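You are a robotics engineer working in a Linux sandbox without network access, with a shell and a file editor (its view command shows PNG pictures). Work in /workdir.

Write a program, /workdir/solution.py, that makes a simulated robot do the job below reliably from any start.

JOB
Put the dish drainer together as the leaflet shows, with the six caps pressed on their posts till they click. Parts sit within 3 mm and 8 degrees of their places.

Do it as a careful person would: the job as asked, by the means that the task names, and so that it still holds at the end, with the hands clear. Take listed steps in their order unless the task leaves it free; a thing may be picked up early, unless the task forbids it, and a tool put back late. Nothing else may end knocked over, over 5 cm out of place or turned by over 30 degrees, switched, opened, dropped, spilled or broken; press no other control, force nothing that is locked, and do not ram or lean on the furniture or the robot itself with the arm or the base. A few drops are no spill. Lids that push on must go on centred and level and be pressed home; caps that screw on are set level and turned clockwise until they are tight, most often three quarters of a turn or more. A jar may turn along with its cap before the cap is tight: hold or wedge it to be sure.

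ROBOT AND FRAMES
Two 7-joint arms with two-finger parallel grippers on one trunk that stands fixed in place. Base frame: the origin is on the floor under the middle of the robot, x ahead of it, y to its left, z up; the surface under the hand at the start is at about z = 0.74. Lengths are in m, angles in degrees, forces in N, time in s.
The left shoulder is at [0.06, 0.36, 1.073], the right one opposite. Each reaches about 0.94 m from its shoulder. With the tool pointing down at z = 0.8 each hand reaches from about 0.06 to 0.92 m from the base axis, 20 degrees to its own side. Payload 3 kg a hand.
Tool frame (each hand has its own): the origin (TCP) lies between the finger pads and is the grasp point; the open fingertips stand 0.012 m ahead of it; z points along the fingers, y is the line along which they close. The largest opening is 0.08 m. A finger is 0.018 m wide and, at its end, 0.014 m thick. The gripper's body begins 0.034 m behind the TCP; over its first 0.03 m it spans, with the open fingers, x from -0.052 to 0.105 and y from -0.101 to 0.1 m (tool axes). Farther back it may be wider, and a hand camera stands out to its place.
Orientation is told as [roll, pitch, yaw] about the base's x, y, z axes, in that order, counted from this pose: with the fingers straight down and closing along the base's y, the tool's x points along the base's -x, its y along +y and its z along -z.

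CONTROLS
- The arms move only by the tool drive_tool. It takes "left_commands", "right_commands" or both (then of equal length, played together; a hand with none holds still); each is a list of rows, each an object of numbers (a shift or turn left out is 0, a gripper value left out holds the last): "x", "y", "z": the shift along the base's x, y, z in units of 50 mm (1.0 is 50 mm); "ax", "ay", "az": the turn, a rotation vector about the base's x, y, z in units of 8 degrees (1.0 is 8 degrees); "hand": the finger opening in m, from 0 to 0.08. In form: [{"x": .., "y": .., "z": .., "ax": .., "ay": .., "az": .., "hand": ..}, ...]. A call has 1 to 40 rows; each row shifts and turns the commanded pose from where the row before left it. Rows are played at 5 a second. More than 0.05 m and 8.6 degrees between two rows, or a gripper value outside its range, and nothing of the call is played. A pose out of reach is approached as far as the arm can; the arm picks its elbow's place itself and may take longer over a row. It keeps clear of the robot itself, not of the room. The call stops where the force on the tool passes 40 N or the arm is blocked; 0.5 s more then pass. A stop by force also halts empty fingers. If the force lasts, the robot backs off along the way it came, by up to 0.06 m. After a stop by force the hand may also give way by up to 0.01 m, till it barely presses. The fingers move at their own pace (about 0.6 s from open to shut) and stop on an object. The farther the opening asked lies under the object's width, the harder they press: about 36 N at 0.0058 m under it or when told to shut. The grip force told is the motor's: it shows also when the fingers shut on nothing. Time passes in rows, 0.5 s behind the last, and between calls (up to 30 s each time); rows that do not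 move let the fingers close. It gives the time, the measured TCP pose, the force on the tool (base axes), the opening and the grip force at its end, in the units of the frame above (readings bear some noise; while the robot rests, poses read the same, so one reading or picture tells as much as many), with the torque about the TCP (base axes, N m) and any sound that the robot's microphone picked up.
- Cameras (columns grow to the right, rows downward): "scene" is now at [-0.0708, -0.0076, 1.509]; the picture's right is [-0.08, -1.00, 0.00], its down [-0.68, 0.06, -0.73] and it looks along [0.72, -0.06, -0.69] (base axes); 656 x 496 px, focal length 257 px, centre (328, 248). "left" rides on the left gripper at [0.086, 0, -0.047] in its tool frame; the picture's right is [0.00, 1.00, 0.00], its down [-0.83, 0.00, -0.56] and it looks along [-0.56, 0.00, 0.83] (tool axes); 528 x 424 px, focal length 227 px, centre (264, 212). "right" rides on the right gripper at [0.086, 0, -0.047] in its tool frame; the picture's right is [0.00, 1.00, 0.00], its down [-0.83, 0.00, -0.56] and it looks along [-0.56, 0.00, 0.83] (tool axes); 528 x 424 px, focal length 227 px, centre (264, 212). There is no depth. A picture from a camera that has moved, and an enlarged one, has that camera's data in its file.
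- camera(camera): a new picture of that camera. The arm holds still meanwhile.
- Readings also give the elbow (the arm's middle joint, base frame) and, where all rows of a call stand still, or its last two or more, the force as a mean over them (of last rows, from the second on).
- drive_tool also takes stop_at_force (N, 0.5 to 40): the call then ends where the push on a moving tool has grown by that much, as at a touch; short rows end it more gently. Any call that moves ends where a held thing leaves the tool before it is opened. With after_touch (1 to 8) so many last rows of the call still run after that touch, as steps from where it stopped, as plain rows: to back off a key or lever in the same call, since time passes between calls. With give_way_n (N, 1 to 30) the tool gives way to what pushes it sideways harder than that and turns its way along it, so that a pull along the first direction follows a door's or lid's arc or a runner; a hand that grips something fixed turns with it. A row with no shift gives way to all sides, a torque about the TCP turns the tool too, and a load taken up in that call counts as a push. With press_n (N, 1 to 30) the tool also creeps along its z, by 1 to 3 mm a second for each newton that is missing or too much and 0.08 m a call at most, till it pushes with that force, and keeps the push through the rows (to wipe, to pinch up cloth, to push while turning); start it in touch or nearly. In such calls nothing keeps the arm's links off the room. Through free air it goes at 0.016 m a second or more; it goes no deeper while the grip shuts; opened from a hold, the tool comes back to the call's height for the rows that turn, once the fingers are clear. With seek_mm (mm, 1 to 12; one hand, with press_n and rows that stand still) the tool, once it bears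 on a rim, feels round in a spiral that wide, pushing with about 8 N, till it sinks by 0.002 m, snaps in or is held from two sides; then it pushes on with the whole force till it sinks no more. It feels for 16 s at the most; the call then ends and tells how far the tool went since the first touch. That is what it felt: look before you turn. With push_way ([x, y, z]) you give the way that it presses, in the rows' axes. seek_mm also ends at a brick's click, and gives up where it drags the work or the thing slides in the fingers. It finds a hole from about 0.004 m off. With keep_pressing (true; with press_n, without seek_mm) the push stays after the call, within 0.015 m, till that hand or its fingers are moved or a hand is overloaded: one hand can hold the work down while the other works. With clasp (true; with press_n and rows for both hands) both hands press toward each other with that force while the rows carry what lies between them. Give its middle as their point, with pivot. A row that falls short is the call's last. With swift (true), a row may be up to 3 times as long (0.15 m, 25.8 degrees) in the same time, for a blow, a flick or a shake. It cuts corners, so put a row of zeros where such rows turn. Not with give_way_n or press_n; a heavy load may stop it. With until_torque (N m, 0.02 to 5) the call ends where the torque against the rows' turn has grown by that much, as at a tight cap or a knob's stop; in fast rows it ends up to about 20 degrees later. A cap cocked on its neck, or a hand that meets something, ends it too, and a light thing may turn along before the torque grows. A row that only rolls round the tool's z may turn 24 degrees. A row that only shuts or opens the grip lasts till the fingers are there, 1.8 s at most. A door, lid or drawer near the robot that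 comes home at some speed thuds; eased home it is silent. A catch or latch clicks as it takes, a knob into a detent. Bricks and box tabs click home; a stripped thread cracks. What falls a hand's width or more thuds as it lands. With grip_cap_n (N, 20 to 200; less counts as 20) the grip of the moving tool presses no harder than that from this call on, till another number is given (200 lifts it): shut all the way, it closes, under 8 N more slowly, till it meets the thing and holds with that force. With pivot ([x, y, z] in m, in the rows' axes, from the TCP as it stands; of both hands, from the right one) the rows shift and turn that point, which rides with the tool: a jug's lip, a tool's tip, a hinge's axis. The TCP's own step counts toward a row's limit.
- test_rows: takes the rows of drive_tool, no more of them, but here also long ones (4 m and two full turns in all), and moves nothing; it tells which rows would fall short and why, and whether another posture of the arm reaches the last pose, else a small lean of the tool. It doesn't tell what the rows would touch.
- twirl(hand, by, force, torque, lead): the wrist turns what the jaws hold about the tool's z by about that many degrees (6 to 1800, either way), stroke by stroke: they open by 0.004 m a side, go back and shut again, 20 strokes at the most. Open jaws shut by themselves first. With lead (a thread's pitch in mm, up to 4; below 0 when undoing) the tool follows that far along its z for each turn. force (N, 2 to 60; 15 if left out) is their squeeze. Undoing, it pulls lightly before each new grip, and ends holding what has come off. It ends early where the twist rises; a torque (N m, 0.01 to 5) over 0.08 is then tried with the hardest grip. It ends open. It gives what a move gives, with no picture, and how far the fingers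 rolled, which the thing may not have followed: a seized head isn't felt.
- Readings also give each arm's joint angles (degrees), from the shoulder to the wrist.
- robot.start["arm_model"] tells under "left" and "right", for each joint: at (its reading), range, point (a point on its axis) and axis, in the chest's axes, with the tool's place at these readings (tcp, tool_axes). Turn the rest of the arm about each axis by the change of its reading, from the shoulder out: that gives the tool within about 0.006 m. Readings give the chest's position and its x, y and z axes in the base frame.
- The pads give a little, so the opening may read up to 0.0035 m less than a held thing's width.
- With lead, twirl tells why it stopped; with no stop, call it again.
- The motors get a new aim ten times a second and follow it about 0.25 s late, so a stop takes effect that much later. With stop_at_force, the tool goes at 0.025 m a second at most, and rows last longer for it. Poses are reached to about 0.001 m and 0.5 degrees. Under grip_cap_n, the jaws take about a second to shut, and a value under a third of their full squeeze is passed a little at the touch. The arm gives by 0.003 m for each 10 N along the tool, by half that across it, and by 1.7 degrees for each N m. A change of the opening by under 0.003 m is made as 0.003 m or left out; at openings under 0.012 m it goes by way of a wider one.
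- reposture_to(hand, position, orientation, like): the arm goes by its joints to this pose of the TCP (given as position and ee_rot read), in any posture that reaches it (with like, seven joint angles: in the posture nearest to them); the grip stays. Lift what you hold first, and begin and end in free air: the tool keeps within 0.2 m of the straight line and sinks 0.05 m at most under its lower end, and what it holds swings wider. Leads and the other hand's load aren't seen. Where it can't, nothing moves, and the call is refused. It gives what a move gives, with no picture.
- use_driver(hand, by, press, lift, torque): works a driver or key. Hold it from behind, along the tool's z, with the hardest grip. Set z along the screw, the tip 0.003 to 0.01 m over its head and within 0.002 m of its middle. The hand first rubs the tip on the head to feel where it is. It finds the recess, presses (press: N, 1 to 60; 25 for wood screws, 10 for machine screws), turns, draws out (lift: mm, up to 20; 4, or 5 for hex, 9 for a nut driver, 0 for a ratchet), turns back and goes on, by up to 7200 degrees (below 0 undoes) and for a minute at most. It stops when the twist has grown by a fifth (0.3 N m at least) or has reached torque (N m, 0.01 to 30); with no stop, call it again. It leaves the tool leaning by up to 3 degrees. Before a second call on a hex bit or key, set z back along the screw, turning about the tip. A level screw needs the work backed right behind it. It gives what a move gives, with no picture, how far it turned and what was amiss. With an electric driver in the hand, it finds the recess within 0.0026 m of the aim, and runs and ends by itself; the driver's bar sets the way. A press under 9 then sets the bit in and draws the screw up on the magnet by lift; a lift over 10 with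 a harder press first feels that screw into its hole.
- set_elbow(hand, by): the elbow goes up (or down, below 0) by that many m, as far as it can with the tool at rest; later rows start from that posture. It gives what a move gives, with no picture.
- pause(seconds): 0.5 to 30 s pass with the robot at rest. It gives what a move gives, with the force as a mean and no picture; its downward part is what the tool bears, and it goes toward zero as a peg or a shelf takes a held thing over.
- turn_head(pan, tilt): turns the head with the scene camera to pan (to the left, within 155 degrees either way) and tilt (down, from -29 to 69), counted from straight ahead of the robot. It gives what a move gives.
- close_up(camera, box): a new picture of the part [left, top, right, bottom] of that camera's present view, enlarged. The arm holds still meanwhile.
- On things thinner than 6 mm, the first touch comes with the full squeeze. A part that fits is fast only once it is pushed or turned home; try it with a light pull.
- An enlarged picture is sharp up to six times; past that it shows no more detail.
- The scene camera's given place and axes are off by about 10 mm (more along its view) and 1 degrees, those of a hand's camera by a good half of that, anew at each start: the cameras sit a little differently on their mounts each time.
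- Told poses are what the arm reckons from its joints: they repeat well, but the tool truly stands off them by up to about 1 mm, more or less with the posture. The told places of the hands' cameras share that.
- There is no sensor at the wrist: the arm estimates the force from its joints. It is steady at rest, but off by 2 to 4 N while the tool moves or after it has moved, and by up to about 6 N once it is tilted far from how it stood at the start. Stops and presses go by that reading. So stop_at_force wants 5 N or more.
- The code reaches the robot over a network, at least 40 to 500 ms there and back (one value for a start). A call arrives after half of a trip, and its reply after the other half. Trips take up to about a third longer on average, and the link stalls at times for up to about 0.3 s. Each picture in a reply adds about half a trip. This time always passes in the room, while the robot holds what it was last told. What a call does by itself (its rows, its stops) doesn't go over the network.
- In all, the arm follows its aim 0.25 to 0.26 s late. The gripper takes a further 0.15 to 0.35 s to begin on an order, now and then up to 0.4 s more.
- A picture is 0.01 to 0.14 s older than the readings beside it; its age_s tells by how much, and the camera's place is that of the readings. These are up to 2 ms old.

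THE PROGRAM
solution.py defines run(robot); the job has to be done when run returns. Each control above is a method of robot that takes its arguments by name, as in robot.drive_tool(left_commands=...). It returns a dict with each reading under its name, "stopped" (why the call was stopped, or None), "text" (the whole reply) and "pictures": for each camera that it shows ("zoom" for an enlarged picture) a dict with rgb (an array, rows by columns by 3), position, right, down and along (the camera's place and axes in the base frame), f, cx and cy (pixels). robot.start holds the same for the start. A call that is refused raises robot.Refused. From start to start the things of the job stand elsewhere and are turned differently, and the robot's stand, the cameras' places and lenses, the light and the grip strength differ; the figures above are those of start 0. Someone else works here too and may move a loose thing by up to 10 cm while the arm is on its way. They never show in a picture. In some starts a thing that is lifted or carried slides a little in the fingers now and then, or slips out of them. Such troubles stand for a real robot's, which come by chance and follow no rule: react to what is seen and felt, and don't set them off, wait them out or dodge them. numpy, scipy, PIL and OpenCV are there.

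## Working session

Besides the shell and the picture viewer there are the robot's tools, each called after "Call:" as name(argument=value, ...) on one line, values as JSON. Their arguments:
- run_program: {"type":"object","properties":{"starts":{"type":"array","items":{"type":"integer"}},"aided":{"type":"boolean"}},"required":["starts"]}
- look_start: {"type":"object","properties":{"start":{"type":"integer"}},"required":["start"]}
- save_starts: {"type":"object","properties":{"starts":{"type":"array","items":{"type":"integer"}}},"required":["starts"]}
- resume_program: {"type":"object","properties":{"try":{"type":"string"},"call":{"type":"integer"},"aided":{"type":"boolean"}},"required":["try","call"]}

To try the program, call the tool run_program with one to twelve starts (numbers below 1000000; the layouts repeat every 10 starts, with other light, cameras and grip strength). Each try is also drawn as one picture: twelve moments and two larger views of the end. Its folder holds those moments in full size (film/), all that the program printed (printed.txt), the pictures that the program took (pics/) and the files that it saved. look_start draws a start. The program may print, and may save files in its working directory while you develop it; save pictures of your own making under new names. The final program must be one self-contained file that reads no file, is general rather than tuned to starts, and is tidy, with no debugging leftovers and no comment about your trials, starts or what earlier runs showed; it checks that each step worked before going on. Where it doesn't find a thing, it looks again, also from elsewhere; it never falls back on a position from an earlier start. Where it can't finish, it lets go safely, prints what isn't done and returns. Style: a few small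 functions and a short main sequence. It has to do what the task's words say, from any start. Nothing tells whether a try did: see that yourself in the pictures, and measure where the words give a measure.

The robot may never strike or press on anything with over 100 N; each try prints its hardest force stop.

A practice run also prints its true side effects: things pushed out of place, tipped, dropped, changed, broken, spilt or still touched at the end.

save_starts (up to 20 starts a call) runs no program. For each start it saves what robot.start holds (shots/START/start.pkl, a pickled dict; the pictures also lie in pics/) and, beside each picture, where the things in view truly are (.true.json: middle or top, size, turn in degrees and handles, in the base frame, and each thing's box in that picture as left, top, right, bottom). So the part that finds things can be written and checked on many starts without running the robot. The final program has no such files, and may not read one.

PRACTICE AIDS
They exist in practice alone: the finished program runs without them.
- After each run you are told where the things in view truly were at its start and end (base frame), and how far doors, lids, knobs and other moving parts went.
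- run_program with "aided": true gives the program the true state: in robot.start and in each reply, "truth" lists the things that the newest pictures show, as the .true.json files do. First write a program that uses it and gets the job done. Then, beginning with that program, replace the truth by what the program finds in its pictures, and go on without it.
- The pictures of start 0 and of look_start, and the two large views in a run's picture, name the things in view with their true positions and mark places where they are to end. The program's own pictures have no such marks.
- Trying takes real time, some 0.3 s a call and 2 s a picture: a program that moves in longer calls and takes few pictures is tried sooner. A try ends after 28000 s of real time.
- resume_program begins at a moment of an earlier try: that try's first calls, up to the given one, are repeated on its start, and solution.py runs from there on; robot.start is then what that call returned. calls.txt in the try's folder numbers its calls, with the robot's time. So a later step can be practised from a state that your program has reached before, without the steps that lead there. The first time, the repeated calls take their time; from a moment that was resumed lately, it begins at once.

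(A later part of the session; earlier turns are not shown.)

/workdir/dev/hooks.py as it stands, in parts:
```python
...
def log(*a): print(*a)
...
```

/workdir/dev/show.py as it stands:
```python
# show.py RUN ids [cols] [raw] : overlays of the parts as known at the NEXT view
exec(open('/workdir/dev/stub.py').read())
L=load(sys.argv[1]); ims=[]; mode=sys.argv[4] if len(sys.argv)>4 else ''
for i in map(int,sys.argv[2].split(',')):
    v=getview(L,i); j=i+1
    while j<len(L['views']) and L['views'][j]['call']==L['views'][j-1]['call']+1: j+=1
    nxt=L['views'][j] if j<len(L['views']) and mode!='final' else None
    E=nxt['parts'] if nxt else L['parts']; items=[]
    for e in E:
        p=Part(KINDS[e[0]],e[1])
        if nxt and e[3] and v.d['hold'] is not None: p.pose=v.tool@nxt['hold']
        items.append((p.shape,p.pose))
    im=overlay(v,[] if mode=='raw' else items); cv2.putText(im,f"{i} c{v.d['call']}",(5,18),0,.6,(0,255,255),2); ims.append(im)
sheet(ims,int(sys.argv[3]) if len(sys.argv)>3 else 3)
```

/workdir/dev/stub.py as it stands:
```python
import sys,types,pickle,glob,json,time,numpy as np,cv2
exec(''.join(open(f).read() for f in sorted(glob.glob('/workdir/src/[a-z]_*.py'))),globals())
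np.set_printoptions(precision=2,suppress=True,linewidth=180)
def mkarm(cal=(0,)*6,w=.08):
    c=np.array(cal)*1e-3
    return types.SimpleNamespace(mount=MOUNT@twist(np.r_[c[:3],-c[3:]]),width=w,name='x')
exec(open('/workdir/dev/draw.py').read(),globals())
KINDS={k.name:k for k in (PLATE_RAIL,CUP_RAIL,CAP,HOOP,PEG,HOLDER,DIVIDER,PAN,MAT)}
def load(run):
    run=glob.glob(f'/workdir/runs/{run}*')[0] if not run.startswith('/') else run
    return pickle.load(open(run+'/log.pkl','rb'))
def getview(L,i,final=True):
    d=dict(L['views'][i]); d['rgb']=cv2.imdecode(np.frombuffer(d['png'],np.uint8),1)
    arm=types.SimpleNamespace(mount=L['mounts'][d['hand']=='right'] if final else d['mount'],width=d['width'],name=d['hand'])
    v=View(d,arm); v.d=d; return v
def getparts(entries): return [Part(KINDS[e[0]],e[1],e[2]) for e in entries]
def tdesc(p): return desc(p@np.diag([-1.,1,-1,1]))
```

Call:
run_program(starts=[30,31,32,33,34,35,36,37,38,39], aided=true)

```text
start 30: the program ran to its end; ended at 760 s after 437 calls; force stops 0; side effects: none; picture: runs/023_start30/film.png
truly, at the start (base frame, m): plate rail middle [0.617, 0.271, 0.751], turned -88.0 degrees; plate rail middle [0.671, 0.273, 0.751], turned -88.0 degrees; cup rail middle [0.725, 0.274, 0.751], turned -88.0 degrees; plate hoop middle [0.628, -0.435, 0.791], turned -94.0 degrees; plate hoop middle [0.68, -0.439, 0.791], turned -94.0 degrees; plate hoop middle [0.731, -0.442, 0.791], turned -94.0 degrees; plate hoop middle [0.783, -0.446, 0.791], turned -94.0 degrees; plate hoop middle [0.835, -0.449, 0.791], turned -94.0 degrees; plate hoop middle [0.887, -0.453, 0.791], turned -94.0 degrees; cup peg middle [0.784, 0.276, 0.802], turned -88.0 degrees; cup peg middle [0.786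, 0.226, 0.802], turned -88.0 degrees; cup peg middle [0.787, 0.176, 0.802], turned -88.0 degrees; cutlery holder middle [0.847, 0.353, 0.786], turned 2.0 degrees; cutlery divider middle [0.866, 0.223, 0.794], turned -88.0 degrees; post cap middle [0.664, -0.549, 0.748], turned 86.0 degrees; post cap middle [0.641, -0.35, 0.752], turned 78.0 degrees
truly, at the end (base frame, m): plate rail middle [0.65, -0.022, 0.779], turned -89.0 degrees; plate rail middle [0.727, -0.021, 0.779], turned -89.0 degrees; cup rail middle [0.577, -0.022, 0.779], turned -90.0 degrees; plate hoop middle [0.628, -0.435, 0.791], turned -94.0 degrees; plate hoop middle [0.68, -0.439, 0.791], turned -94.0 degrees; plate hoop middle [0.718, -0.185, 0.768], turned 159.0 degrees; plate hoop middle [0.783, -0.446, 0.791], turned -94.0 degrees; plate hoop middle [0.835, -0.449, 0.791], turned -94.0 degrees; plate hoop middle [0.887, -0.453, 0.791], turned -94.0 degrees; cup peg middle [0.784, 0.276, 0.802], turned -88.0 degrees; cup peg middle [0.786, 0.226, 0.802], turned -88.0 degrees; cup peg middle [0.787, 0.176, 0.802], turned -88.0 degrees; cutlery holder middle [0.847, 0.353, 0.786], turned 2.0 degrees; cutlery divider middle [0.866, 0.223, 0.794], turned -88.0 degrees; post cap middle [0.649, 0.081, 0.794], turned 102.0 degrees; post cap middle [0.577, 0.08, 0.794], turned -133.0 degrees
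calls 437 views 145 real 1541 mounted 9 troubles 301 eg not put in, peg not put in, holder not put in, divider not put in.

start 31: the program ran to its end; ended at 1352 s after 659 calls; force stops 5, the hardest at 40 N; side effects: none; picture: runs/023_start31/film.png
truly, at the start (base frame, m): plate rail middle [0.628, 0.216, 0.751], turned -90.0 degrees; plate rail middle [0.682, 0.216, 0.751], turned -90.0 degrees; cup rail middle [0.736, 0.216, 0.751], turned -90.0 degrees; plate hoop middle [0.629, -0.518, 0.791], turned -88.0 degrees; plate hoop middle [0.681, -0.516, 0.791], turned -88.0 degrees; plate hoop middle [0.733, -0.515, 0.791], turned -88.0 degrees; plate hoop middle [0.785, -0.514, 0.791], turned -88.0 degrees; plate hoop middle [0.837, -0.512, 0.791], turned -88.0 degrees; plate hoop middle [0.889, -0.511, 0.791], turned -88.0 degrees; cup peg middle [0.795, 0.216, 0.802], turned -90.0 degrees; cup peg middle [0.795, 0.166, 0.802], turned -90.0 degrees; cup peg middle [0.795, 0.116, 0.802], turned -90.0 degrees; cutlery holder middle [0.827, 0.308, 0.786], turned -178.0 degrees; cutlery divider middle [0.875, 0.161, 0.794], turned -90.0 degrees; post cap middle [0.605, -0.291, 0.748], turned -151.0 degrees; post cap middle [0.678, -0.372, 0.752], turned -114.0 degrees
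truly, at the end (base frame, m): plate rail middle [0.65, -0.073, 0.779], turned -90.0 degrees; plate rail middle [0.728, -0.073, 0.779], turned -90.0 degrees; cup rail middle [0.578, -0.073, 0.779], turned -90.0 degrees; plate hoop middle [0.688, -0.057, 0.819], turned 1.0 degrees; plate hoop middle [0.688, 0.004, 0.819], turned 1.0 degrees; plate hoop middle [0.688, -0.027, 0.819], turned 0.0 degrees; plate hoop middle [0.689, -0.088, 0.819], turned 0.0 degrees; plate hoop middle [0.688, -0.151, 0.819], turned -180.0 degrees; plate hoop middle [0.689, -0.119, 0.819], turned 0.0 degrees; cup peg middle [0.686, 0.042, 0.777], turned 19.0 degrees; cup peg middle [0.578, -0.139, 0.83], turned -120.0 degrees; cup peg middle [0.578, -0.073, 0.83], turned -105.0 degrees; cutlery holder middle [0.68, -0.231, 0.789], turned -91.0 degrees; cutlery divider middle [0.796, 0.079, 0.755], turned -40.0 degrees; post cap middle [0.65, 0.03, 0.794], turned -151.0 degrees; post cap middle [0.728, 0.031, 0.794], turned -54.0 degrees
calls 659 views 224 real 2610 mounted 18 troubles 12 Not done: peg not put in, divider not put in.

start 32: the program ran to its end; ended at 1685 s after 774 calls; force stops 0; side effects: none; picture: runs/023_start32/film.png
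truly, at the start (base frame, m): plate rail middle [0.645, 0.328, 0.751], turned -90.0 degrees; plate rail middle [0.699, 0.328, 0.751], turned -90.0 degrees; cup rail middle [0.753, 0.327, 0.751], turned -90.0 degrees; plate hoop middle [0.63, -0.396, 0.791], turned -90.0 degrees; plate hoop middle [0.682, -0.396, 0.791], turned -90.0 degrees; plate hoop middle [0.734, -0.396, 0.791], turned -90.0 degrees; plate hoop middle [0.786, -0.396, 0.791], turned -90.0 degrees; plate hoop middle [0.838, -0.396, 0.791], turned -90.0 degrees; plate hoop middle [0.89, -0.396, 0.791], turned -90.0 degrees; cup peg middle [0.812, 0.327, 0.802], turned -90.0 degrees; cup peg middle [0.812, 0.277, 0.802], turned -90.0 degrees; cup peg middle [0.812, 0.227, 0.802], turned -90.0 degrees; cutlery holder middle [0.857, 0.409, 0.786], turned 99.0 degrees; cutlery divider middle [0.892, 0.272, 0.794], turned -90.0 degrees; post cap middle [0.667, -0.279, 0.752], turned 59.0 degrees; post cap middle [0.632, -0.266, 0.752], turned 103.0 degrees
truly, at the end (base frame, m): plate rail middle [0.724, 0.027, 0.779], turned -90.0 degrees; plate rail middle [0.646, 0.028, 0.779], turned -90.0 degrees; cup rail middle [0.575, 0.028, 0.779], turned -90.0 degrees; plate hoop middle [0.685, 0.043, 0.819], turned 179.0 degrees; plate hoop middle [0.684, 0.074, 0.819], turned 180.0 degrees; plate hoop middle [0.685, 0.105, 0.819], turned 179.0 degrees; plate hoop middle [0.684, -0.05, 0.819], turned 179.0 degrees; plate hoop middle [0.685, 0.012, 0.819], turned 180.0 degrees; plate hoop middle [0.685, -0.018, 0.819], turned 0.0 degrees; cup peg middle [0.574, 0.028, 0.83], turned -106.0 degrees; cup peg middle [0.575, 0.095, 0.83], turned -105.0 degrees; cup peg middle [0.575, -0.037, 0.83], turned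 -105.0 degrees; cutlery holder middle [0.677, -0.132, 0.789], turned 90.0 degrees; cutlery divider middle [0.676, -0.131, 0.801], turned -90.0 degrees; post cap middle [0.646, 0.131, 0.794], turned 85.0 degrees; post cap middle [0.724, 0.131, 0.794], turned -167.0 degrees
truly, parts that move: tall freezer door turns from 0 (shut) to 112 (open) degrees: 0 at the start, 0 to 0 on the way, 0 at the end
calls 774 views 267 real 2959 mounted 20 troubles 13 The dish drainer is put together.

start 33: the program ran to its end; ended at 837 s after 501 calls; force stops 0; side effects: none; picture: runs/023_start33/film.png
truly, at the start (base frame, m): plate rail middle [0.616, 0.358, 0.751], turned -89.0 degrees; plate rail middle [0.67, 0.359, 0.751], turned -89.0 degrees; cup rail middle [0.724, 0.359, 0.751], turned -89.0 degrees; plate hoop middle [0.629, -0.36, 0.791], turned -96.0 degrees; plate hoop middle [0.681, -0.365, 0.791], turned -96.0 degrees; plate hoop middle [0.732, -0.371, 0.791], turned -96.0 degrees; plate hoop middle [0.784, -0.376, 0.791], turned -96.0 degrees; plate hoop middle [0.836, -0.382, 0.791], turned -96.0 degrees; plate hoop middle [0.887, -0.387, 0.791], turned -96.0 degrees; cup peg middle [0.783, 0.36, 0.802], turned -89.0 degrees; cup peg middle [0.784, 0.31, 0.802], turned -89.0 degrees; cup peg middle [0.784, 0.26, 0.802], turned -89.0 degrees; cutlery holder middle [0.849, 0.419, 0.786], turned -177.0 degrees; cutlery divider middle [0.864, 0.305, 0.794], turned -89.0 degrees; post cap middle [0.709, -0.257, 0.752], turned -68.0 degrees; post cap middle [0.644, -0.223, 0.752], turned 89.0 degrees
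truly, at the end (base frame, m): plate rail middle [0.646, 0.077, 0.779], turned -89.0 degrees; plate rail middle [0.724, 0.078, 0.779], turned -89.0 degrees; cup rail middle [0.574, 0.077, 0.779], turned -89.0 degrees; plate hoop middle [0.686, 0.0, 0.819], turned 1.0 degrees; plate hoop middle [0.685, 0.093, 0.819], turned -179.0 degrees; plate hoop middle [0.683, 0.156, 0.819], turned -179.0 degrees; plate hoop middle [0.684, 0.124, 0.819], turned -178.0 degrees; plate hoop middle [0.684, 0.062, 0.819], turned -179.0 degrees; plate hoop middle [0.685, 0.031, 0.819], turned 1.0 degrees; cup peg middle [0.573, 0.143, 0.829], turned -104.0 degrees; cup peg middle [0.574, 0.077, 0.83], turned -89.0 degrees; cup peg middle [0.574, 0.011, 0.829], turned -104.0 degrees; cutlery holder middle [0.678, -0.081, 0.789], turned -90.0 degrees; cutlery divider middle [0.673, -0.081, 0.801], turned -77.0 degrees; post cap middle [0.573, 0.179, 0.794], turned 98.0 degrees; post cap middle [0.723, 0.181, 0.794], turned 29.0 degrees
calls 501 views 161 real 1641 mounted 19 troubles 2 Not done: cap not put in.

start 34: the program ran to its end; ended at 928 s after 541 calls; force stops 1, the hardest at 40 N; side effects: none; picture: runs/023_start34/film.png
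truly, at the start (base frame, m): plate rail middle [0.646, 0.274, 0.751], turned -91.0 degrees; plate rail middle [0.7, 0.273, 0.751], turned -91.0 degrees; cup rail middle [0.754, 0.272, 0.751], turned -91.0 degrees; plate hoop middle [0.63, -0.446, 0.791], turned -90.0 degrees; plate hoop middle [0.682, -0.446, 0.791], turned -90.0 degrees; plate hoop middle [0.734, -0.446, 0.791], turned -90.0 degrees; plate hoop middle [0.786, -0.446, 0.791], turned -90.0 degrees; plate hoop middle [0.838, -0.446, 0.791], turned -90.0 degrees; plate hoop middle [0.89, -0.446, 0.791], turned -90.0 degrees; cup peg middle [0.813, 0.271, 0.802], turned -91.0 degrees; cup peg middle [0.812, 0.221, 0.802], turned -91.0 degrees; cup peg middle [0.811, 0.171, 0.802], turned -91.0 degrees; cutlery holder middle [0.883, 0.362, 0.786], turned -77.0 degrees; cutlery divider middle [0.892, 0.214, 0.794], turned -91.0 degrees; post cap middle [0.658, -0.559, 0.748], turned -63.0 degrees; post cap middle [0.637, -0.307, 0.752], turned 85.0 degrees
truly, at the end (base frame, m): plate rail middle [0.648, -0.022, 0.779], turned -90.0 degrees; plate rail middle [0.726, -0.023, 0.779], turned -90.0 degrees; cup rail middle [0.576, -0.023, 0.779], turned -90.0 degrees; plate hoop middle [0.687, -0.007, 0.819], turned 179.0 degrees; plate hoop middle [0.687, 0.024, 0.819], turned 179.0 degrees; plate hoop middle [0.687, -0.1, 0.819], turned 179.0 degrees; plate hoop middle [0.686, 0.055, 0.819], turned 180.0 degrees; plate hoop middle [0.687, -0.038, 0.819], turned 179.0 degrees; plate hoop middle [0.687, -0.069, 0.819], turned 0.0 degrees; cup peg middle [0.705, 0.106, 0.748], turned -90.0 degrees; cup peg middle [0.575, -0.089, 0.83], turned -90.0 degrees; cup peg middle [0.575, -0.023, 0.83],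 turned -106.0 degrees; cutlery holder middle [0.678, -0.181, 0.789], turned -90.0 degrees; cutlery divider middle [0.83, 0.0, 0.763], turned 88.0 degrees; post cap middle [0.648, 0.081, 0.794], turned -38.0 degrees; post cap middle [0.726, 0.081, 0.794], turned 115.0 degrees
calls 541 views 175 real 1974 mounted 18 troubles 4 Not done: peg not put in, divider not put in.

start 35: the program ran to its end; ended at 1385 s after 660 calls; force stops 0; side effects: none; picture: runs/023_start35/film.png
truly, at the start (base frame, m): plate rail middle [0.626, 0.426, 0.751], turned -93.0 degrees; plate rail middle [0.68, 0.423, 0.751], turned -93.0 degrees; cup rail middle [0.734, 0.42, 0.751], turned -93.0 degrees; plate hoop middle [0.635, -0.287, 0.791], turned -92.0 degrees; plate hoop middle [0.687, -0.289, 0.791], turned -92.0 degrees; plate hoop middle [0.739, -0.291, 0.791], turned -92.0 degrees; plate hoop middle [0.791, -0.293, 0.791], turned -92.0 degrees; plate hoop middle [0.843, -0.296, 0.791], turned -92.0 degrees; plate hoop middle [0.895, -0.298, 0.791], turned -92.0 degrees; cup peg middle [0.793, 0.417, 0.802], turned -93.0 degrees; cup peg middle [0.79, 0.367, 0.802], turned -93.0 degrees; cup peg middle [0.788, 0.317, 0.802], turned -93.0 degrees; cutlery holder middle [0.857, 0.504, 0.786], turned -125.0 degrees; cutlery divider middle [0.87, 0.358, 0.794], turned -93.0 degrees; post cap middle [0.616, -0.182, 0.752], turned -3.0 degrees; post cap middle [0.699, -0.147, 0.752], turned 59.0 degrees
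truly, at the end (base frame, m): plate rail middle [0.725, 0.128, 0.779], turned -90.0 degrees; plate rail middle [0.647, 0.127, 0.779], turned 90.0 degrees; cup rail middle [0.576, 0.128, 0.779], turned -90.0 degrees; plate hoop middle [0.686, 0.205, 0.819], turned -179.0 degrees; plate hoop middle [0.686, 0.111, 0.819], turned -179.0 degrees; plate hoop middle [0.687, 0.143, 0.819], turned -179.0 degrees; plate hoop middle [0.686, 0.174, 0.819], turned -179.0 degrees; plate hoop middle [0.686, 0.081, 0.819], turned -179.0 degrees; plate hoop middle [0.686, 0.05, 0.819], turned -179.0 degrees; cup peg middle [0.576, 0.128, 0.83], turned -153.0 degrees; cup peg middle [0.576, 0.194, 0.83], turned 66.0 degrees; cup peg middle [0.576, 0.062, 0.83], turned -93.0 degrees; cutlery holder middle [0.758, 0.364, 0.78], turned 1.0 degrees; cutlery divider middle [0.871, 0.359, 0.794], turned -93.0 degrees; post cap middle [0.725, 0.024, 0.794], turned 87.0 degrees; post cap middle [0.725, 0.23, 0.794], turned -1.0 degrees
calls 660 views 220 real 2606 mounted 18 troubles 8 Not done: holder not put in, divider not put in.

start 36: the program ran to its end; ended at 1444 s after 686 calls; force stops 0; side effects: none; picture: runs/023_start36/film.png
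truly, at the start (base frame, m): plate rail middle [0.628, 0.316, 0.751], turned -90.0 degrees; plate rail middle [0.682, 0.316, 0.751], turned -90.0 degrees; cup rail middle [0.736, 0.316, 0.751], turned -90.0 degrees; plate hoop middle [0.639, -0.4, 0.791], turned -92.0 degrees; plate hoop middle [0.691, -0.401, 0.791], turned -92.0 degrees; plate hoop middle [0.743, -0.403, 0.791], turned -92.0 degrees; plate hoop middle [0.795, -0.404, 0.791], turned -92.0 degrees; plate hoop middle [0.847, -0.406, 0.791], turned -92.0 degrees; plate hoop middle [0.899, -0.407, 0.791], turned -92.0 degrees; cup peg middle [0.795, 0.316, 0.802], turned -90.0 degrees; cup peg middle [0.795, 0.266, 0.802], turned -90.0 degrees; cup peg middle [0.795, 0.216, 0.802], turned -90.0 degrees; cutlery holder middle [0.831, 0.382, 0.786], turned -95.0 degrees; cutlery divider middle [0.875, 0.261, 0.794], turned -90.0 degrees; post cap middle [0.61, -0.429, 0.752], turned 86.0 degrees; post cap middle [0.65, -0.286, 0.752], turned 157.0 degrees
truly, at the end (base frame, m): plate rail middle [0.726, 0.029, 0.779], turned -90.0 degrees; plate rail middle [0.648, 0.028, 0.779], turned 90.0 degrees; cup rail middle [0.575, 0.029, 0.779], turned -90.0 degrees; plate hoop middle [0.687, 0.044, 0.819], turned -179.0 degrees; plate hoop middle [0.687, 0.013, 0.819], turned -178.0 degrees; plate hoop middle [0.687, 0.107, 0.819], turned -179.0 degrees; plate hoop middle [0.687, 0.075, 0.819], turned -179.0 degrees; plate hoop middle [0.687, -0.018, 0.819], turned -180.0 degrees; plate hoop middle [0.687, -0.049, 0.819], turned 1.0 degrees; cup peg middle [0.575, 0.095, 0.83], turned -105.0 degrees; cup peg middle [0.575, 0.029, 0.83], turned -105.0 degrees; cup peg middle [0.575, -0.037, 0.83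], turned -104.0 degrees; cutlery holder middle [0.677, -0.13, 0.789], turned 89.0 degrees; cutlery divider middle [0.677, -0.13, 0.801], turned -91.0 degrees; post cap middle [0.575, -0.075, 0.794], turned -53.0 degrees; post cap middle [0.647, -0.074, 0.794], turned -28.0 degrees
calls 686 views 225 real 2609 mounted 20 troubles 5 The dish drainer is put together.

start 37: the program ran to its end; ended at 4106 s after 1813 calls; force stops 0; side effects: none; picture: runs/023_start37/film.png
truly, at the start (base frame, m): plate rail middle [0.622, 0.39, 0.751], turned -92.0 degrees; plate rail middle [0.676, 0.388, 0.751], turned -92.0 degrees; cup rail middle [0.73, 0.387, 0.751], turned -92.0 degrees; plate hoop middle [0.63, -0.346, 0.791], turned -90.0 degrees; plate hoop middle [0.682, -0.346, 0.791], turned -90.0 degrees; plate hoop middle [0.734, -0.346, 0.791], turned -90.0 degrees; plate hoop middle [0.786, -0.346, 0.791], turned -90.0 degrees; plate hoop middle [0.838, -0.346, 0.791], turned -90.0 degrees; plate hoop middle [0.89, -0.346, 0.791], turned -90.0 degrees; cup peg middle [0.789, 0.385, 0.802], turned -92.0 degrees; cup peg middle [0.787, 0.335, 0.802], turned -92.0 degrees; cup peg middle [0.786, 0.285, 0.802], turned -92.0 degrees; cutlery holder middle [0.856, 0.458, 0.786], turned -2.0 degrees; cutlery divider middle [0.867, 0.328, 0.794], turned -92.0 degrees; post cap middle [0.684, -0.162, 0.752], turned 45.0 degrees; post cap middle [0.613, -0.18, 0.752], turned 62.0 degrees
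truly, at the end (base frame, m): plate rail middle [0.642, 0.088, 0.779], turned -88.0 degrees; plate rail middle [0.72, 0.091, 0.779], turned -88.0 degrees; cup rail middle [0.571, 0.085, 0.779], turned -88.0 degrees; plate hoop middle [0.68, 0.104, 0.819], turned -178.0 degrees; plate hoop middle [0.679, 0.135, 0.819], turned 2.0 degrees; plate hoop middle [0.678, 0.166, 0.819], turned 2.0 degrees; plate hoop middle [0.682, 0.043, 0.819], turned -178.0 degrees; plate hoop middle [0.681, 0.073, 0.819], turned 2.0 degrees; plate hoop middle [0.897, -0.235, 0.8], turned -75.0 degrees; cup peg middle [0.568, 0.151, 0.83], turned -118.0 degrees; cup peg middle [0.571, 0.085, 0.83], turned -89.0 degrees; cup peg middle [0.573, 0.019, 0.829], turned -90.0 degrees; cutlery holder middle [0.674, -0.05, 0.807], turned -83.0 degrees; cutlery divider middle [0.867, 0.328, 0.794], turned -92.0 degrees; post cap middle [0.724, -0.013, 0.794], turned 72.0 degrees; post cap middle [0.671, -0.237, 0.766], turned 51.0 degrees
calls 1813 views 669 real 6494 mounted 16 troubles 58 p not put in, hoop not put in, holder not put in, divider not put in.

start 38: the program ran to its end; ended at 1484 s after 665 calls; force stops 0; side effects: none; picture: runs/023_start38/film.png
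truly, at the start (base frame, m): plate rail middle [0.614, 0.445, 0.751], turned -89.0 degrees; plate rail middle [0.668, 0.446, 0.751], turned -89.0 degrees; cup rail middle [0.722, 0.446, 0.751], turned -89.0 degrees; plate hoop middle [0.636, -0.324, 0.791], turned -88.0 degrees; plate hoop middle [0.688, -0.322, 0.791], turned -88.0 degrees; plate hoop middle [0.74, -0.32, 0.791], turned -88.0 degrees; plate hoop middle [0.792, -0.317, 0.791], turned -88.0 degrees; plate hoop middle [0.844, -0.315, 0.791], turned -88.0 degrees; plate hoop middle [0.895, -0.313, 0.791], turned -88.0 degrees; cup peg middle [0.781, 0.447, 0.802], turned -89.0 degrees; cup peg middle [0.781, 0.397, 0.802], turned -89.0 degrees; cup peg middle [0.782, 0.347, 0.802], turned -89.0 degrees; cutlery holder middle [0.799, 0.516, 0.786], turned 6.0 degrees; cutlery divider middle [0.861, 0.393, 0.794], turned -89.0 degrees; post cap middle [0.679, -0.234, 0.752], turned -123.0 degrees; post cap middle [0.632, -0.148, 0.752], turned 38.0 degrees
truly, at the end (base frame, m): plate rail middle [0.647, 0.126, 0.779], turned -90.0 degrees; plate rail middle [0.724, 0.127, 0.779], turned -90.0 degrees; cup rail middle [0.575, 0.127, 0.779], turned -90.0 degrees; plate hoop middle [0.685, 0.204, 0.819], turned 1.0 degrees; plate hoop middle [0.685, 0.174, 0.819], turned -180.0 degrees; plate hoop middle [0.685, 0.143, 0.819], turned -179.0 degrees; plate hoop middle [0.686, 0.049, 0.819], turned -179.0 degrees; plate hoop middle [0.685, 0.111, 0.819], turned 1.0 degrees; plate hoop middle [0.686, 0.08, 0.819], turned 1.0 degrees; cup peg middle [0.576, 0.194, 0.83], turned -14.0 degrees; cup peg middle [0.576, 0.127, 0.829], turned -89.0 degrees; cup peg middle [0.576, 0.061, 0.83], turned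 -104.0 degrees; cutlery holder middle [0.676, -0.031, 0.789], turned 90.0 degrees; cutlery divider middle [0.676, -0.032, 0.801], turned -90.0 degrees; post cap middle [0.725, 0.024, 0.794], turned 62.0 degrees; post cap middle [0.647, 0.024, 0.794], turned -35.0 degrees
calls 665 views 219 real 2928 mounted 19 troubles 5 Not done: cap not put in.

start 39: the program ran to its end; ended at 1524 s after 868 calls; force stops 0; side effects: none; picture: runs/023_start39/film.png
truly, at the start (base frame, m): plate rail middle [0.62, 0.34, 0.751], turned -93.0 degrees; plate rail middle [0.674, 0.338, 0.751], turned -93.0 degrees; cup rail middle [0.727, 0.335, 0.751], turned -93.0 degrees; plate hoop middle [0.639, -0.422, 0.791], turned -86.0 degrees; plate hoop middle [0.691, -0.418, 0.791], turned -86.0 degrees; plate hoop middle [0.743, -0.415, 0.791], turned -86.0 degrees; plate hoop middle [0.795, -0.411, 0.791], turned -86.0 degrees; plate hoop middle [0.846, -0.407, 0.791], turned -86.0 degrees; plate hoop middle [0.898, -0.404, 0.791], turned -86.0 degrees; cup peg middle [0.786, 0.332, 0.802], turned -93.0 degrees; cup peg middle [0.784, 0.282, 0.802], turned -93.0 degrees; cup peg middle [0.781, 0.232, 0.802], turned -93.0 degrees; cutlery holder middle [0.855, 0.403, 0.786], turned -3.0 degrees; cutlery divider middle [0.863, 0.272, 0.794], turned -93.0 degrees; post cap middle [0.576, -0.41, 0.748], turned 69.0 degrees; post cap middle [0.651, -0.303, 0.752], turned -172.0 degrees
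truly, at the end (base frame, m): plate rail middle [0.641, 0.027, 0.779], turned -90.0 degrees; plate rail middle [0.72, 0.026, 0.779], turned -90.0 degrees; cup rail middle [0.57, 0.027, 0.779], turned -90.0 degrees; plate hoop middle [0.681, 0.072, 0.819], turned -1.0 degrees; plate hoop middle [0.681, -0.021, 0.819], turned 179.0 degrees; plate hoop middle [0.681, 0.103, 0.819], turned 179.0 degrees; plate hoop middle [0.741, -0.08, 0.77], turned -165.0 degrees; plate hoop middle [0.68, 0.041, 0.819], turned 179.0 degrees; plate hoop middle [0.681, 0.011, 0.819], turned -1.0 degrees; cup peg middle [0.571, 0.093, 0.83], turned -48.0 degrees; cup peg middle [0.57, 0.027, 0.83], turned -93.0 degrees; cup peg middle [0.57, -0.039, 0.83], turned -93.0 degrees; cutlery holder middle [0.685, 0.352, 0.788], turned 133.0 degrees; cutlery divider middle [0.866, 0.272, 0.794], turned -92.0 degrees; post cap middle [0.641, -0.077, 0.794], turned 163.0 degrees; post cap middle [0.72, 0.129, 0.794], turned -64.0 degrees
calls 868 views 292 real 3008 mounted 17 troubles 9 Not done: hoop not put in, holder not put in, divider not put in.
```

```bash
cd /workdir; cat > dev/key.sh <<'E'
#!/bin/bash
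# key.sh RUN [from] [n]: condensed trouble log
grep -E "EMULATED|TROUBLE|NO WAY|closer|relocate|STOP|^slide|Traceback|Error|call [0-9]+ cost [0-9]{2}" runs/$1*/log.txt | sed -E 's/([0-9])\.[0-9]*([] ])/\1\2/g; s/ +/ /g; s/\[ /[/g; s/did not get where it was sent/stopped/' | uniq | tail -n +${2:-1} | head -${3:-40} | cut -c1-130
E
sed -i 's/s\/(\[0-9\])\\.\[0-9\]\*(\[\] \])\/\\1\\2\/g/s\/([0-9])\\.[0-9]*([] ])\/\\1\\2\/g/' dev/key.sh; chmod +x dev/key.sh; for s in 30 33 34 38; do echo == $s; dev/key.sh 023_start$s 1 22; done
```

```text
== 30
slide -0 [0 25 28 0 -20 0 ] 0.016973767096065073
 call 136 t 271 STOP stopped in row 8 (right hand): the force on the tool changed by as much as was asked; the commanded pose now 
cap right call 209 cost 11 0 [733 -263 762 -0 18 90 ] 0 0 put [650 -126 804 -0 18 90]
EMULATED DROP cap [697 -203 814 0 0 90]
TROUBLE the right arm stopped call 219
 relocate cap [71, 72, 73, 74] [697 -203 755 0 0 90] [727 -311 752 87 -50 -171] 0.87
 closer [75, 76, 77, 78] [726 -310 753 -86 -19 5] 0.92
cap right call 239 cost 13 0 [860 -364 762 0 -18 -75 ] 0 -0 put [650 -126 804 -0 -18 90]
cap right call 260 cost 22 0 [725 -299 760 -0 42 96] 0 0 put [573 -130 800 -0 -44 35]
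 call 272 t 499 STOP stopped in row 6 (right hand): the force on the tool changed by as much as was asked; the commanded pose now 
 call 277 t 504 STOP stopped in row 5 (right hand): the force on the tool changed by as much as was asked; the commanded pose now 
 call 282 t 509 STOP stopped in row 5 (right hand): the force on the tool changed by as much as was asked; the commanded pose now 
 call 287 t 514 STOP stopped in row 5 (right hand): the force on the tool changed by as much as was asked; the commanded pose now 
 call 292 t 519 STOP stopped in row 5 (right hand): the force on the tool changed by as much as was asked; the commanded pose now 
 call 297 t 524 STOP stopped in row 5 (right hand): the force on the tool changed by as much as was asked; the commanded pose now 
 call 302 t 528 STOP stopped in row 5 (right hand): the force on the tool changed by as much as was asked; the commanded pose now 
 call 307 t 533 STOP stopped in row 5 (right hand): the force on the tool changed by as much as was asked; the commanded pose now 
TROUBLE the cap does not go in call 308
 call 314 t 542 STOP stopped in row 5 (right hand): the force on the tool changed by as much as was asked; the commanded pose now 
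 call 319 t 547 STOP stopped in row 6 (right hand): the force on the tool changed by as much as was asked; the commanded pose now 
 call 324 t 552 STOP stopped in row 6 (right hand): the force on the tool changed by as much as was asked; the commanded pose now 
 call 329 t 557 STOP stopped in row 5 (right hand): the force on the tool changed by as much as was asked; the commanded pose now 
== 33
slide -0 [0 25 28 0 -20 0 ] 0.01628144307479778
EMULATED DROP cap [724 -42 814 -0 0 90 ]
TROUBLE the right arm stopped call 197
 relocate cap [65, 66, 67, 68] [724 -42 755 -0 0 90 ] [734 -88 746 7 -1 -0 ] 0.53
 closer [69, 70, 71, 72] [734 -87 749 16 -2 -3] 0.53
cap right call 217 cost 17 0 [882 -238 756 0 -18 45 ] 0 0 put [723 -23 805 0 -18 90 ]
cap right call 238 cost 33 0 [856 -316 757 0 36 105 ] 0 0 put [646 -24 806 0 36 90]
NO WAY cap
EMULATED DROP hoop [645 -202 825 0 0 57]
TROUBLE the right arm stopped call 289
 relocate hoop [93, 94, 95, 96] [645 -202 714 0 0 57] [641 -244 750 -94 0 -115] 0.74
 closer [97, 98, 99, 100] [642 -243 751 -94 -0 -115] 0.84
NO WAY cap
hoop right call 365 cost 10 0 [889 -384 831 12 0 -96] 0 0 put [684 32 862 14 0 0]
NO WAY cap
hoop right call 384 cost 20 0 [716 -235 760 0 36 -25] 0 0 put [645 -12 840 0 -58 90 ]
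NO WAY cap
 call 492 t 822 STOP stopped in row 5 (left hand): the force on the tool changed by as much as was asked; the commanded pose now l
 call 493 t 823 STOP stopped in row 4 (left hand): the force on the tool changed by as much as was asked; the commanded pose now l
 call 494 t 824 STOP stopped in row 4 (left hand): the force on the tool changed by as much as was asked; the commanded pose now l
NO WAY cap
== 34
 call 90 t 190 STOP stopped in row 12 (left hand): the force on the tool passed its limit at 40 N (the readings are from after the
 call 91 t 191 STOP stopped in row 3 (left hand): the force on the tool changed by as much as was asked; the commanded pose now li
slide -0 [0 25 28 0 -20 0 ] 0.017691302624981795
EMULATED DROP cap [700 -212 813 -0 -0 -19 ]
TROUBLE the right arm stopped call 156
 relocate cap [53, 54, 55, 56] [700 -212 755 -0 -0 -19 ] [707 -253 753 -1 -0 11] 0.84
 closer [57, 58, 59, 60] [707 -253 752 -0 0 -7] 0.99
cap right call 260 cost 10 0 [709 -517 762 -0 -12 90 ] 0 0 put [575 -126 803 -0 -12 89]
EMULATED DROP hoop [721 -329 824 0 -0 69 ]
TROUBLE the right arm stopped call 291
 relocate hoop [93, 94, 95, 96] [721 -329 714 0 -0 69 ] [730 -369 750 -92 1 74] 0.7
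 closer [97, 98, 99, 100] [730 -368 751 91 -0 -105] 0.82
hoop right call 386 cost 10 0 [888 -447 834 14 0 -89] 0 0 put [685 -69 864 14 -0 -0]
hoop right call 405 cost 17 0 [680 -314 760 0 36 164 ] 0 0 put [724 -112 842 -0 -55 89]
EMULATED DROP peg [714 145 870 0 -0 -27 ]
TROUBLE the left arm stopped call 454
 relocate peg [145, 146, 147, 148] [714 145 703 0 -0 -27 ] [762 105 748 88 73 -90] 0.57
 closer [149, 150, 151, 152] [762 105 749 89 71 -89] 0.59
NO WAY peg
EMULATED DROP divider [817 75 881 0 1 -1]
TROUBLE the left arm stopped call 521
 relocate divider [167, 168, 169, 170] [817 75 705 0 1 -1] [841 46 765 89 -21 -2] 0.5
== 38
 call 90 t 199 STOP stopped in row 16 (left hand): the force on the tool changed by as much as was asked; the commanded pose now l
 call 91 t 201 STOP stopped in row 5 (left hand): the force on the tool changed by as much as was asked; the commanded pose now li
slide -0 [0 25 28 0 -20 0 ] 0.01768435574825821
EMULATED DROP cap [716 16 813 -0 -0 89 ]
TROUBLE the right arm stopped call 178
 relocate cap [59, 60, 61, 62] [716 16 755 -0 -0 89 ] [736 -14 748 6 -1 -147] 0.48
 closer [63, 64, 65, 66] [734 -13 748 0 0 10] 0.7
cap right call 200 cost 10 0 [810 -229 762 0 -12 -75 ] 0 0 put [575 228 803 0 -12 90]
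cap right call 224 cost 15 0 [899 -179 763 -0 42 165 ] 0 0 put [725 22 805 -0 42 134]
cap right call 245 cost 20 0 [888 -222 763 -0 36 135 ] 0 -0 put [647 22 805 0 36 105]
NO WAY cap
EMULATED DROP hoop [735 -93 809 0 1 44 ]
TROUBLE the right arm stopped call 333
 relocate hoop [105, 106, 107, 108] [735 -93 710 0 1 44 ] [737 -148 747 -82 2 89] 0.73
 closer [109, 110, 111, 112] [737 -147 747 -83 2 89] 0.82
NO WAY cap
hoop right call 372 cost 10 0 [674 -185 760 0 36 178] 0 0 put [646 75 838 0 -47 87 ]
 call 384 t 873 STOP stopped in row 6 (right hand): the force on the tool changed by as much as was asked; the commanded pose now 
 call 389 t 879 STOP stopped in row 6 (right hand): the force on the tool changed by as much as was asked; the commanded pose now 
 call 394 t 884 STOP stopped in row 6 (right hand): the force on the tool changed by as much as was asked; the commanded pose now 
 call 399 t 890 STOP stopped in row 6 (right hand): the force on the tool changed by as much as was asked; the commanded pose now 
 call 404 t 895 STOP stopped in row 6 (right hand): the force on the tool changed by as much as was asked; the commanded pose now 
```

```bash
cd /workdir; cat > dev/key.sh <<'E'
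#!/bin/bash
# key.sh RUN [from] [n]: condensed trouble log
grep -E "EMULATED|TROUBLE|NO WAY|closer|relocate pan|STOP|Traceback|Error|call [0-9]+ cost .* put \[.{25,40} -?[4-9][0-9]\.[0-9 ]* +-?[0-9.]+ *\]$|cost [0-9.]+ [1-9]" runs/$1*/log.txt | grep -v "changed by as much" | sed -E 's/([0-9])\.[0-9]*([] ])/\1\2/g; s/ +/ /g; s/\[ /[/g; s/ \]/]/g; s/did not get where it was sent/stopped/; s/stopped in row.*hand\): //;s/EMULATED //;s/TROUBLE the/T/' | grep -v "^T .* arm stopped" | uniq | tail -n +${2:-1} | head -${3:-40} | cut -c1-105
E
for s in 30 31 35 39; do echo == $s; dev/key.sh 023_start$s 1 26; done; sed -n '/call 78 /,/call 10[0-9] cost/p' runs/023_start34/log.txt | cut -c1-150 | head -20
```

```text
== 30
DROP cap [697 -203 814 0 0 90]
 closer [75, 76, 77, 78] [726 -310 753 -86 -19 5] 0.92
cap right call 260 cost 22 0 [725 -299 760 -0 42 96] 0 0 put [573 -130 800 -0 -44 35]
T cap does not go in call 308
T cap does not go in call 350
 closer [123, 124, 125, 126] [846 -126 741 0 0 -14] 0.98
DROP hoop [710 -211 826 0 0 46]
 closer [139, 140, 141, 142] [701 -227 769 -91 4 -21] 0.87
hoop right call 423 cost 94 85 [677 -180 771 0 0 68] 0 0 put [696 -291 759 -4 -1 2]
T hoop can't be put down as it is held call 430
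T hoop can't be put down as it is held call 431
== 31
T cup rail is not where it was call 97
 closer [42, 43, 44, 45] [639 235 745 -0 -0 0] 0.98
cap right call 220 cost 9 0 [781 -434 763 -0 42 90] 0 0 put [650 -176 805 -0 42 89]
DROP cap [746 -365 813 -0 -0 90]
 closer [82, 83, 84, 85] [768 -404 745 0 -0 0] 0.97
T fingers met something at the cap call 275
 closer [97, 98, 99, 100] [788 -585 745 -0 -0 -4] 0.96
 call 297 t 623 STOP the force on the tool passed its limit at 40 N (the readings are from after the stop
T fingers met something at the cap call 297
 call 309 t 650 STOP the force on the tool passed its limit at 40 N (the readings are from after the stop
 closer [111, 112, 113, 114] [788 -584 745 -0 -0 -7] 0.96
NO WAY cap
 call 348 t 729 STOP the force on the tool passed its limit at 40 N (the readings are from after the stop
 call 354 t 739 STOP the force on the tool passed its limit at 40 N (the readings are from after the stop
T fingers met something at the cap call 354
 call 366 t 764 STOP the force on the tool passed its limit at 40 N (the readings are from after the stop
 closer [131, 132, 133, 134] [788 -585 745 0 0 -176] 0.96
T cap is too tight to take this way call 387
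DROP hoop [770 -333 809 0 0 -47]
 closer [166, 167, 168, 169] [783 -383 752 -92 0 121] 0.85
hoop right call 516 cost 17 0 [750 -448 759 0 -24 31] 0 0 put [649 -160 838 0 68 -90]
DROP peg [657 34 871 0 0 -33]
 closer [194, 195, 196, 197] [719 73 748 48 32 -72] 0.48
NO WAY peg
DROP divider [824 59 881 -0 -0 -0]
NO WAY divider
== 35
DROP plate rail [702 275 828 -0 0 -1]
 closer [31, 32, 33, 34] [694 321 754 -5 -0 -2] 1.1
DROP hoop [854 -231 824 0 0 -74]
 closer [142, 143, 144, 145] [888 -288 756 -91 -9 86] 0.84
hoop right call 441 cost 28 0 [827 -246 761 0 42 176] 0 0 put [725 48 837 0 -49 99]
T hoop has slid in the fingers call 451
 closer [154, 155, 156, 157] [765 -210 750 -90 -0 54] 0.84
hoop right call 475 cost 12 0 [691 -206 760 0 42 144] 0 0 put [647 38 837 0 -48 90]
DROP peg [729 317 825 -0 -0 -19]
 closer [182, 183, 184, 185] [765 351 751 -84 24 130] 0.81
peg left call 562 cost 23 0 [718 314 759 0 15 -141] 0 0 put [573 196 834 -0 -69 -39]
 closer [192, 193, 194, 195] [727 417 752 -89 23 136] 0.81
peg left call 592 cost 11 0 [659 346 760 0 30 -133] 0 0 put [568 197 872 -0 -59 -23]
DROP holder [809 360 888 -0 -0 154]
 closer [216, 217, 218, 219] [799 368 789 101 -0 -84] 0.72
NO WAY holder
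== 39
DROP plate rail [625 261 812 0 0 -2]
 closer [37, 38, 39, 40] [621 326 744 0 0 177] 1.12
 call 142 t 288 STOP the held thing left the tool; the commanded pose is now the measured one
 closer [55, 56, 57, 58] [654 320 744 0 0 172] 1.14
DROP cap [671 -88 812 -0 -0 8]
 closer [83, 84, 85, 86] [689 -129 747 -0 0 -177] 0.97
 call 367 t 652 STOP the held thing left the tool; the commanded pose is now the measured one
 closer [123, 124, 125, 126] [745 -118 745 58 -3 -149] 0.84
 call 395 t 707 STOP the held thing left the tool; the commanded pose is now the measured one
DROP hoop [684 -183 823 0 0 49]
 closer [133, 134, 135, 136] [625 -277 752 -88 3 -52] 0.84
hoop right call 473 cost 13 0 [699 -269 760 -0 36 37] 0 0 put [717 -29 838 0 -52 86]
NO WAY hoop
DROP peg [659 189 809 -0 -0 -24]
 closer [183, 184, 185, 186] [633 140 770 112 -63 149] 0.66
peg left call 573 cost 11 0 [651 235 760 0 30 79] 0 0 put [566 96 870 -0 -69 -50]
 closer [193, 194, 195, 196] [643 249 751 89 86 127] 0.86
peg left call 603 cost 10 0 [719 311 760 0 30 38] 0 0 put [563 96 871 0 -59 -34]
NO WAY hoop
T holder is not where it was call 644
 closer [216, 217, 218, 219] [805 402 744 -0 0 87] 0.83
T holder does not go in call 711
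T holder does not go in call 754
 closer [258, 259, 260, 261] [683 289 829 -179 -0 179] 0.89
holder left call 778 cost 70 57 [650 290 817 0 42 179] 0 0 put [706 370 824 0 -47 -136]
 closer [268, 269, 270, 271] [717 377 788 163 -89 -120] 0.77
plate rail left call 78 cost 7.2 0.0 [647.73 297.77 760.13   0.    -0.   -91.24] 0.028 0.0 put [648.18   1.92 788.08  -0.    -0.   -89.98]
  follow [31] [-0.3   0.13 -0.14 -0.    0.   -0.01] 0.82
  grasp 32 [-0.25 -0.04  0.59 -0.13 -0.39  0.12] 0.62
  width 0.0215
  way 0.5 0.0 0.0 [648.18   2.17 788.67  -0.     0.39 -89.98]
  pan 33 [ 0.41 -0.41  0.15 -0.   -0.    0.05] 0.9
  hold [ 0.2   0.    0.    0.26 -0.03  0.19] 0.56 loose [ 0.07  0.01  0.03  0.15 -0.03 -0.01] 0.55
  seat [33, 34] [-0.05 -0.05  0.   -0.   -0.   -0.05] 0.75
  correct [ 0.42 -0.47 -0.13  0.21 -0.08  0.23]
   call 90 t 190.4 STOP stopped in row 12 (left hand): the force on the tool passed its limit at 40 N (the readings are from after the stop); the comm
  short 10.7 [ 0.99 -0.05]  [0.7, -0.3, -0.7]
   call 91 t 191.7 STOP stopped in row 3 (left hand): the force on the tool changed by as much as was asked; the commanded pose now lies on the row's 
  short 10.9 [ 1.29 -0.85]  [0.7, 0.2, 0.0]
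  pan 35 [-0.45  0.28 -0.13 -0.   -0.   -0.02] 0.85
  inspect [35, 36] [ 0.12 -0.24 -0.07 -0.    0.    0.06] 0.76 [ 0.02 -0.27 -0.11 -0.07  0.44  0.06] 0.76
slide -0.07 [  0.    25.    28.35   0.   -20.     0.  ] 0.017691302624981795
  follow [37] [-0.16  0.27  0.06  0.   -0.   -0.02] 0.96
  follow [38] [ 1.32 -0.02 -0.08  0.   -0.    0.12] 0.95
cup rail left call 105 cost 1.2 0.0 [686.9  297.31 760.27   0.    -0.   -91.16] 0.036 0.0 put [576.12   1.73 788.1   -0.    -0.   -89.95]
```

```bash
cd /workdir; for s in 33 36 38 32; do echo == $s; sed -n '/^divider/,$p' runs/023_start$s/log.txt | cut -c1-140 | sed -E 's/ +/ /g; s/stopped in row.*//' | head -16 | grep -v "follow\|width\|NO WAY"; done; python3 dev/show.py 023_start33 157,158,159,160 2
```

```text
== 33
divider left call 480 cost 5.7 0.0 [864.03 306.67 826.34 0.29 -7.67 -4.1 ] 0.062 0.0 put [676.24 -79.69 863.21 0. -7. 0.81]
 grasp 156 [ 0.55 0.16 -0.71 -0.32 -0.84 -2.61] 0.67
 way 4.0 0.0 0.03 [676.86 -79.68 862.56 0. -6.17 0.81]
 pan 157 [ 0.12 -0.06 0.11 -0. -0. 0.08] 0.49
 hold [-0.03 0.34 0. -0.1 0.33 -0.45] 0.67 loose [-0.62 0.02 0.83 -0. 0.75 -0.35] 0.66
 seat [157, 158] [-0.16 0.2 0. -0. 0. -0.02] 0.62
 correct [ 0.41 0.25 -0.17 0.04 0.49 -0.23]
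 call 492 t 822.1 STOP 
 short 50.2 [-0.31 -0.01] [0.4, 0.2, 1.0]
 call 493 t 823.5 STOP 
 short 49.1 [-0.01 -0.01] [0.5, -0.4, 0.0]
 call 494 t 824.9 STOP 
 short 46.5 [ 0.49 -1.01] [0.9, 0.5, 0.9]
 pan 159 [-0.18 0.03 0.03 -0. 0. 0.01] 0.49
== 36
divider left call 667 cost 6.5 0.0 [875.23 261.87 825.99 -0.04 -13.89 0.67] 0.062 0.0 put [ 677.39 -129.15 862.35 0. -14. -0.0
 grasp 220 [-0.38 0.47 -0.56 0.35 -0.91 0.7 ] 0.73
 way 4.6 0.0 0.03 [ 677.14 -129.15 861.73 0. -13.09 -0.07]
 pan 221 [-0.06 0.13 -0.03 -0. 0. -0.02] 0.42
 hold [ 0.13 -0.18 0. 0.27 0.43 0.73] 0.78 loose [-0.83 0.27 0.4 0.36 0.61 0.53] 0.79
 seat [221, 222] [ 0.73 0.17 -0. -0. 0. 0. ] 0.45
 correct [ 1.05 -0.15 -0.17 0.1 0.28 0.61]
 short -0.3 [0.17 0.11] [-2.0, 0.2, 1.5]
 pan 223 [-0.09 -0.19 -0.06 -0. 0. 0.05] 0.44
 inspect [223, 224] [ 0.1 0.16 0.48 -0.28 0.31 -0.18] 0.69 [ 0.02 0.13 1. -0.31 -0.02 -0.44] 0.69
The dish drainer is put together.
== 38
divider left call 646 cost 5.8 0.0 [863.96 393.06 826.94 0.07 -6.36 0.82] 0.062 0.0 put [678.68 -30.54 863.43 0. -7. 0.33]
 grasp 214 [-0.04 0.15 -0.38 -0.14 -0.52 -0.5 ] 0.67
 way 4.0 0.0 0.03 [678.69 -30.54 863.05 0. -6.48 0.33]
 pan 215 [ 0.13 -0.45 -0. -0. -0. -0.07] 0.43
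 hold [-0.08 -0.24 -0. -0.27 0.43 -0.17] 0.77 loose [ 0.05 -0.01 -0.1 -0.01 0. 0.01] 0.75
 seat [215, 216] [-0.38 0.39 0. -0. 0. -0.03] 0.57
 correct [-0.48 0.22 -0.15 -0.23 0.48 -0.06]
 short -0.4 [ 0.55 -0.03] [0.7, -1.1, 0.6]
 pan 217 [-0.02 0.12 -0.04 0. -0. -0.01] 0.44
 inspect [217, 218] [-0.02 0. 0.14 -0.01 -0.01 0.01] 0.77 [-0.02 -0.01 0.37 -0.03 -0.13 0.06] 0.76
Not done: cap not put in.
== 32
divider left call 755 cost 7.5 0.0 [892.94 272. 826.5 0.21 -20.59 1.96] 0.062 0.0 put [ 677.65 -131.56 862.42 -0. -21. 0.1
 grasp 262 [-0.25 0.51 -0.34 -0.11 -0.55 -1.07] 0.68
 way 5.2 0.0 0.03 [ 677.53 -131.56 862.01 -0. -20.45 0.13]
 pan 263 [-0.19 -0.01 0.03 0. -0. -0.05] 0.41
 hold [ 0.01 0.06 -0. 0.61 0.2 0.59] 0.82 loose [ 0.21 -0.06 -0.34 -0.05 -0.1 0.1 ] 0.83
 seat [263, 264] [ 1.24 1.03 0. -0. 0. -0.01] 0.51
 correct [ 0.89 -0.52 -0.26 0.74 0.3 0.53]
 short -0.4 [0. 0.46] [-0.6, -0.9, -1.1]
 pan 265 [ 0.07 0.1 0.1 0. -0. -0.01] 0.42
 inspect [265, 266] [ 0.2 0.4 0.75 -0.83 0.88 -0.32] 0.78 [-0.02 0.16 4.17 -0.29 -1.13 -0.32] 0.64
The dish drainer is put together.
```

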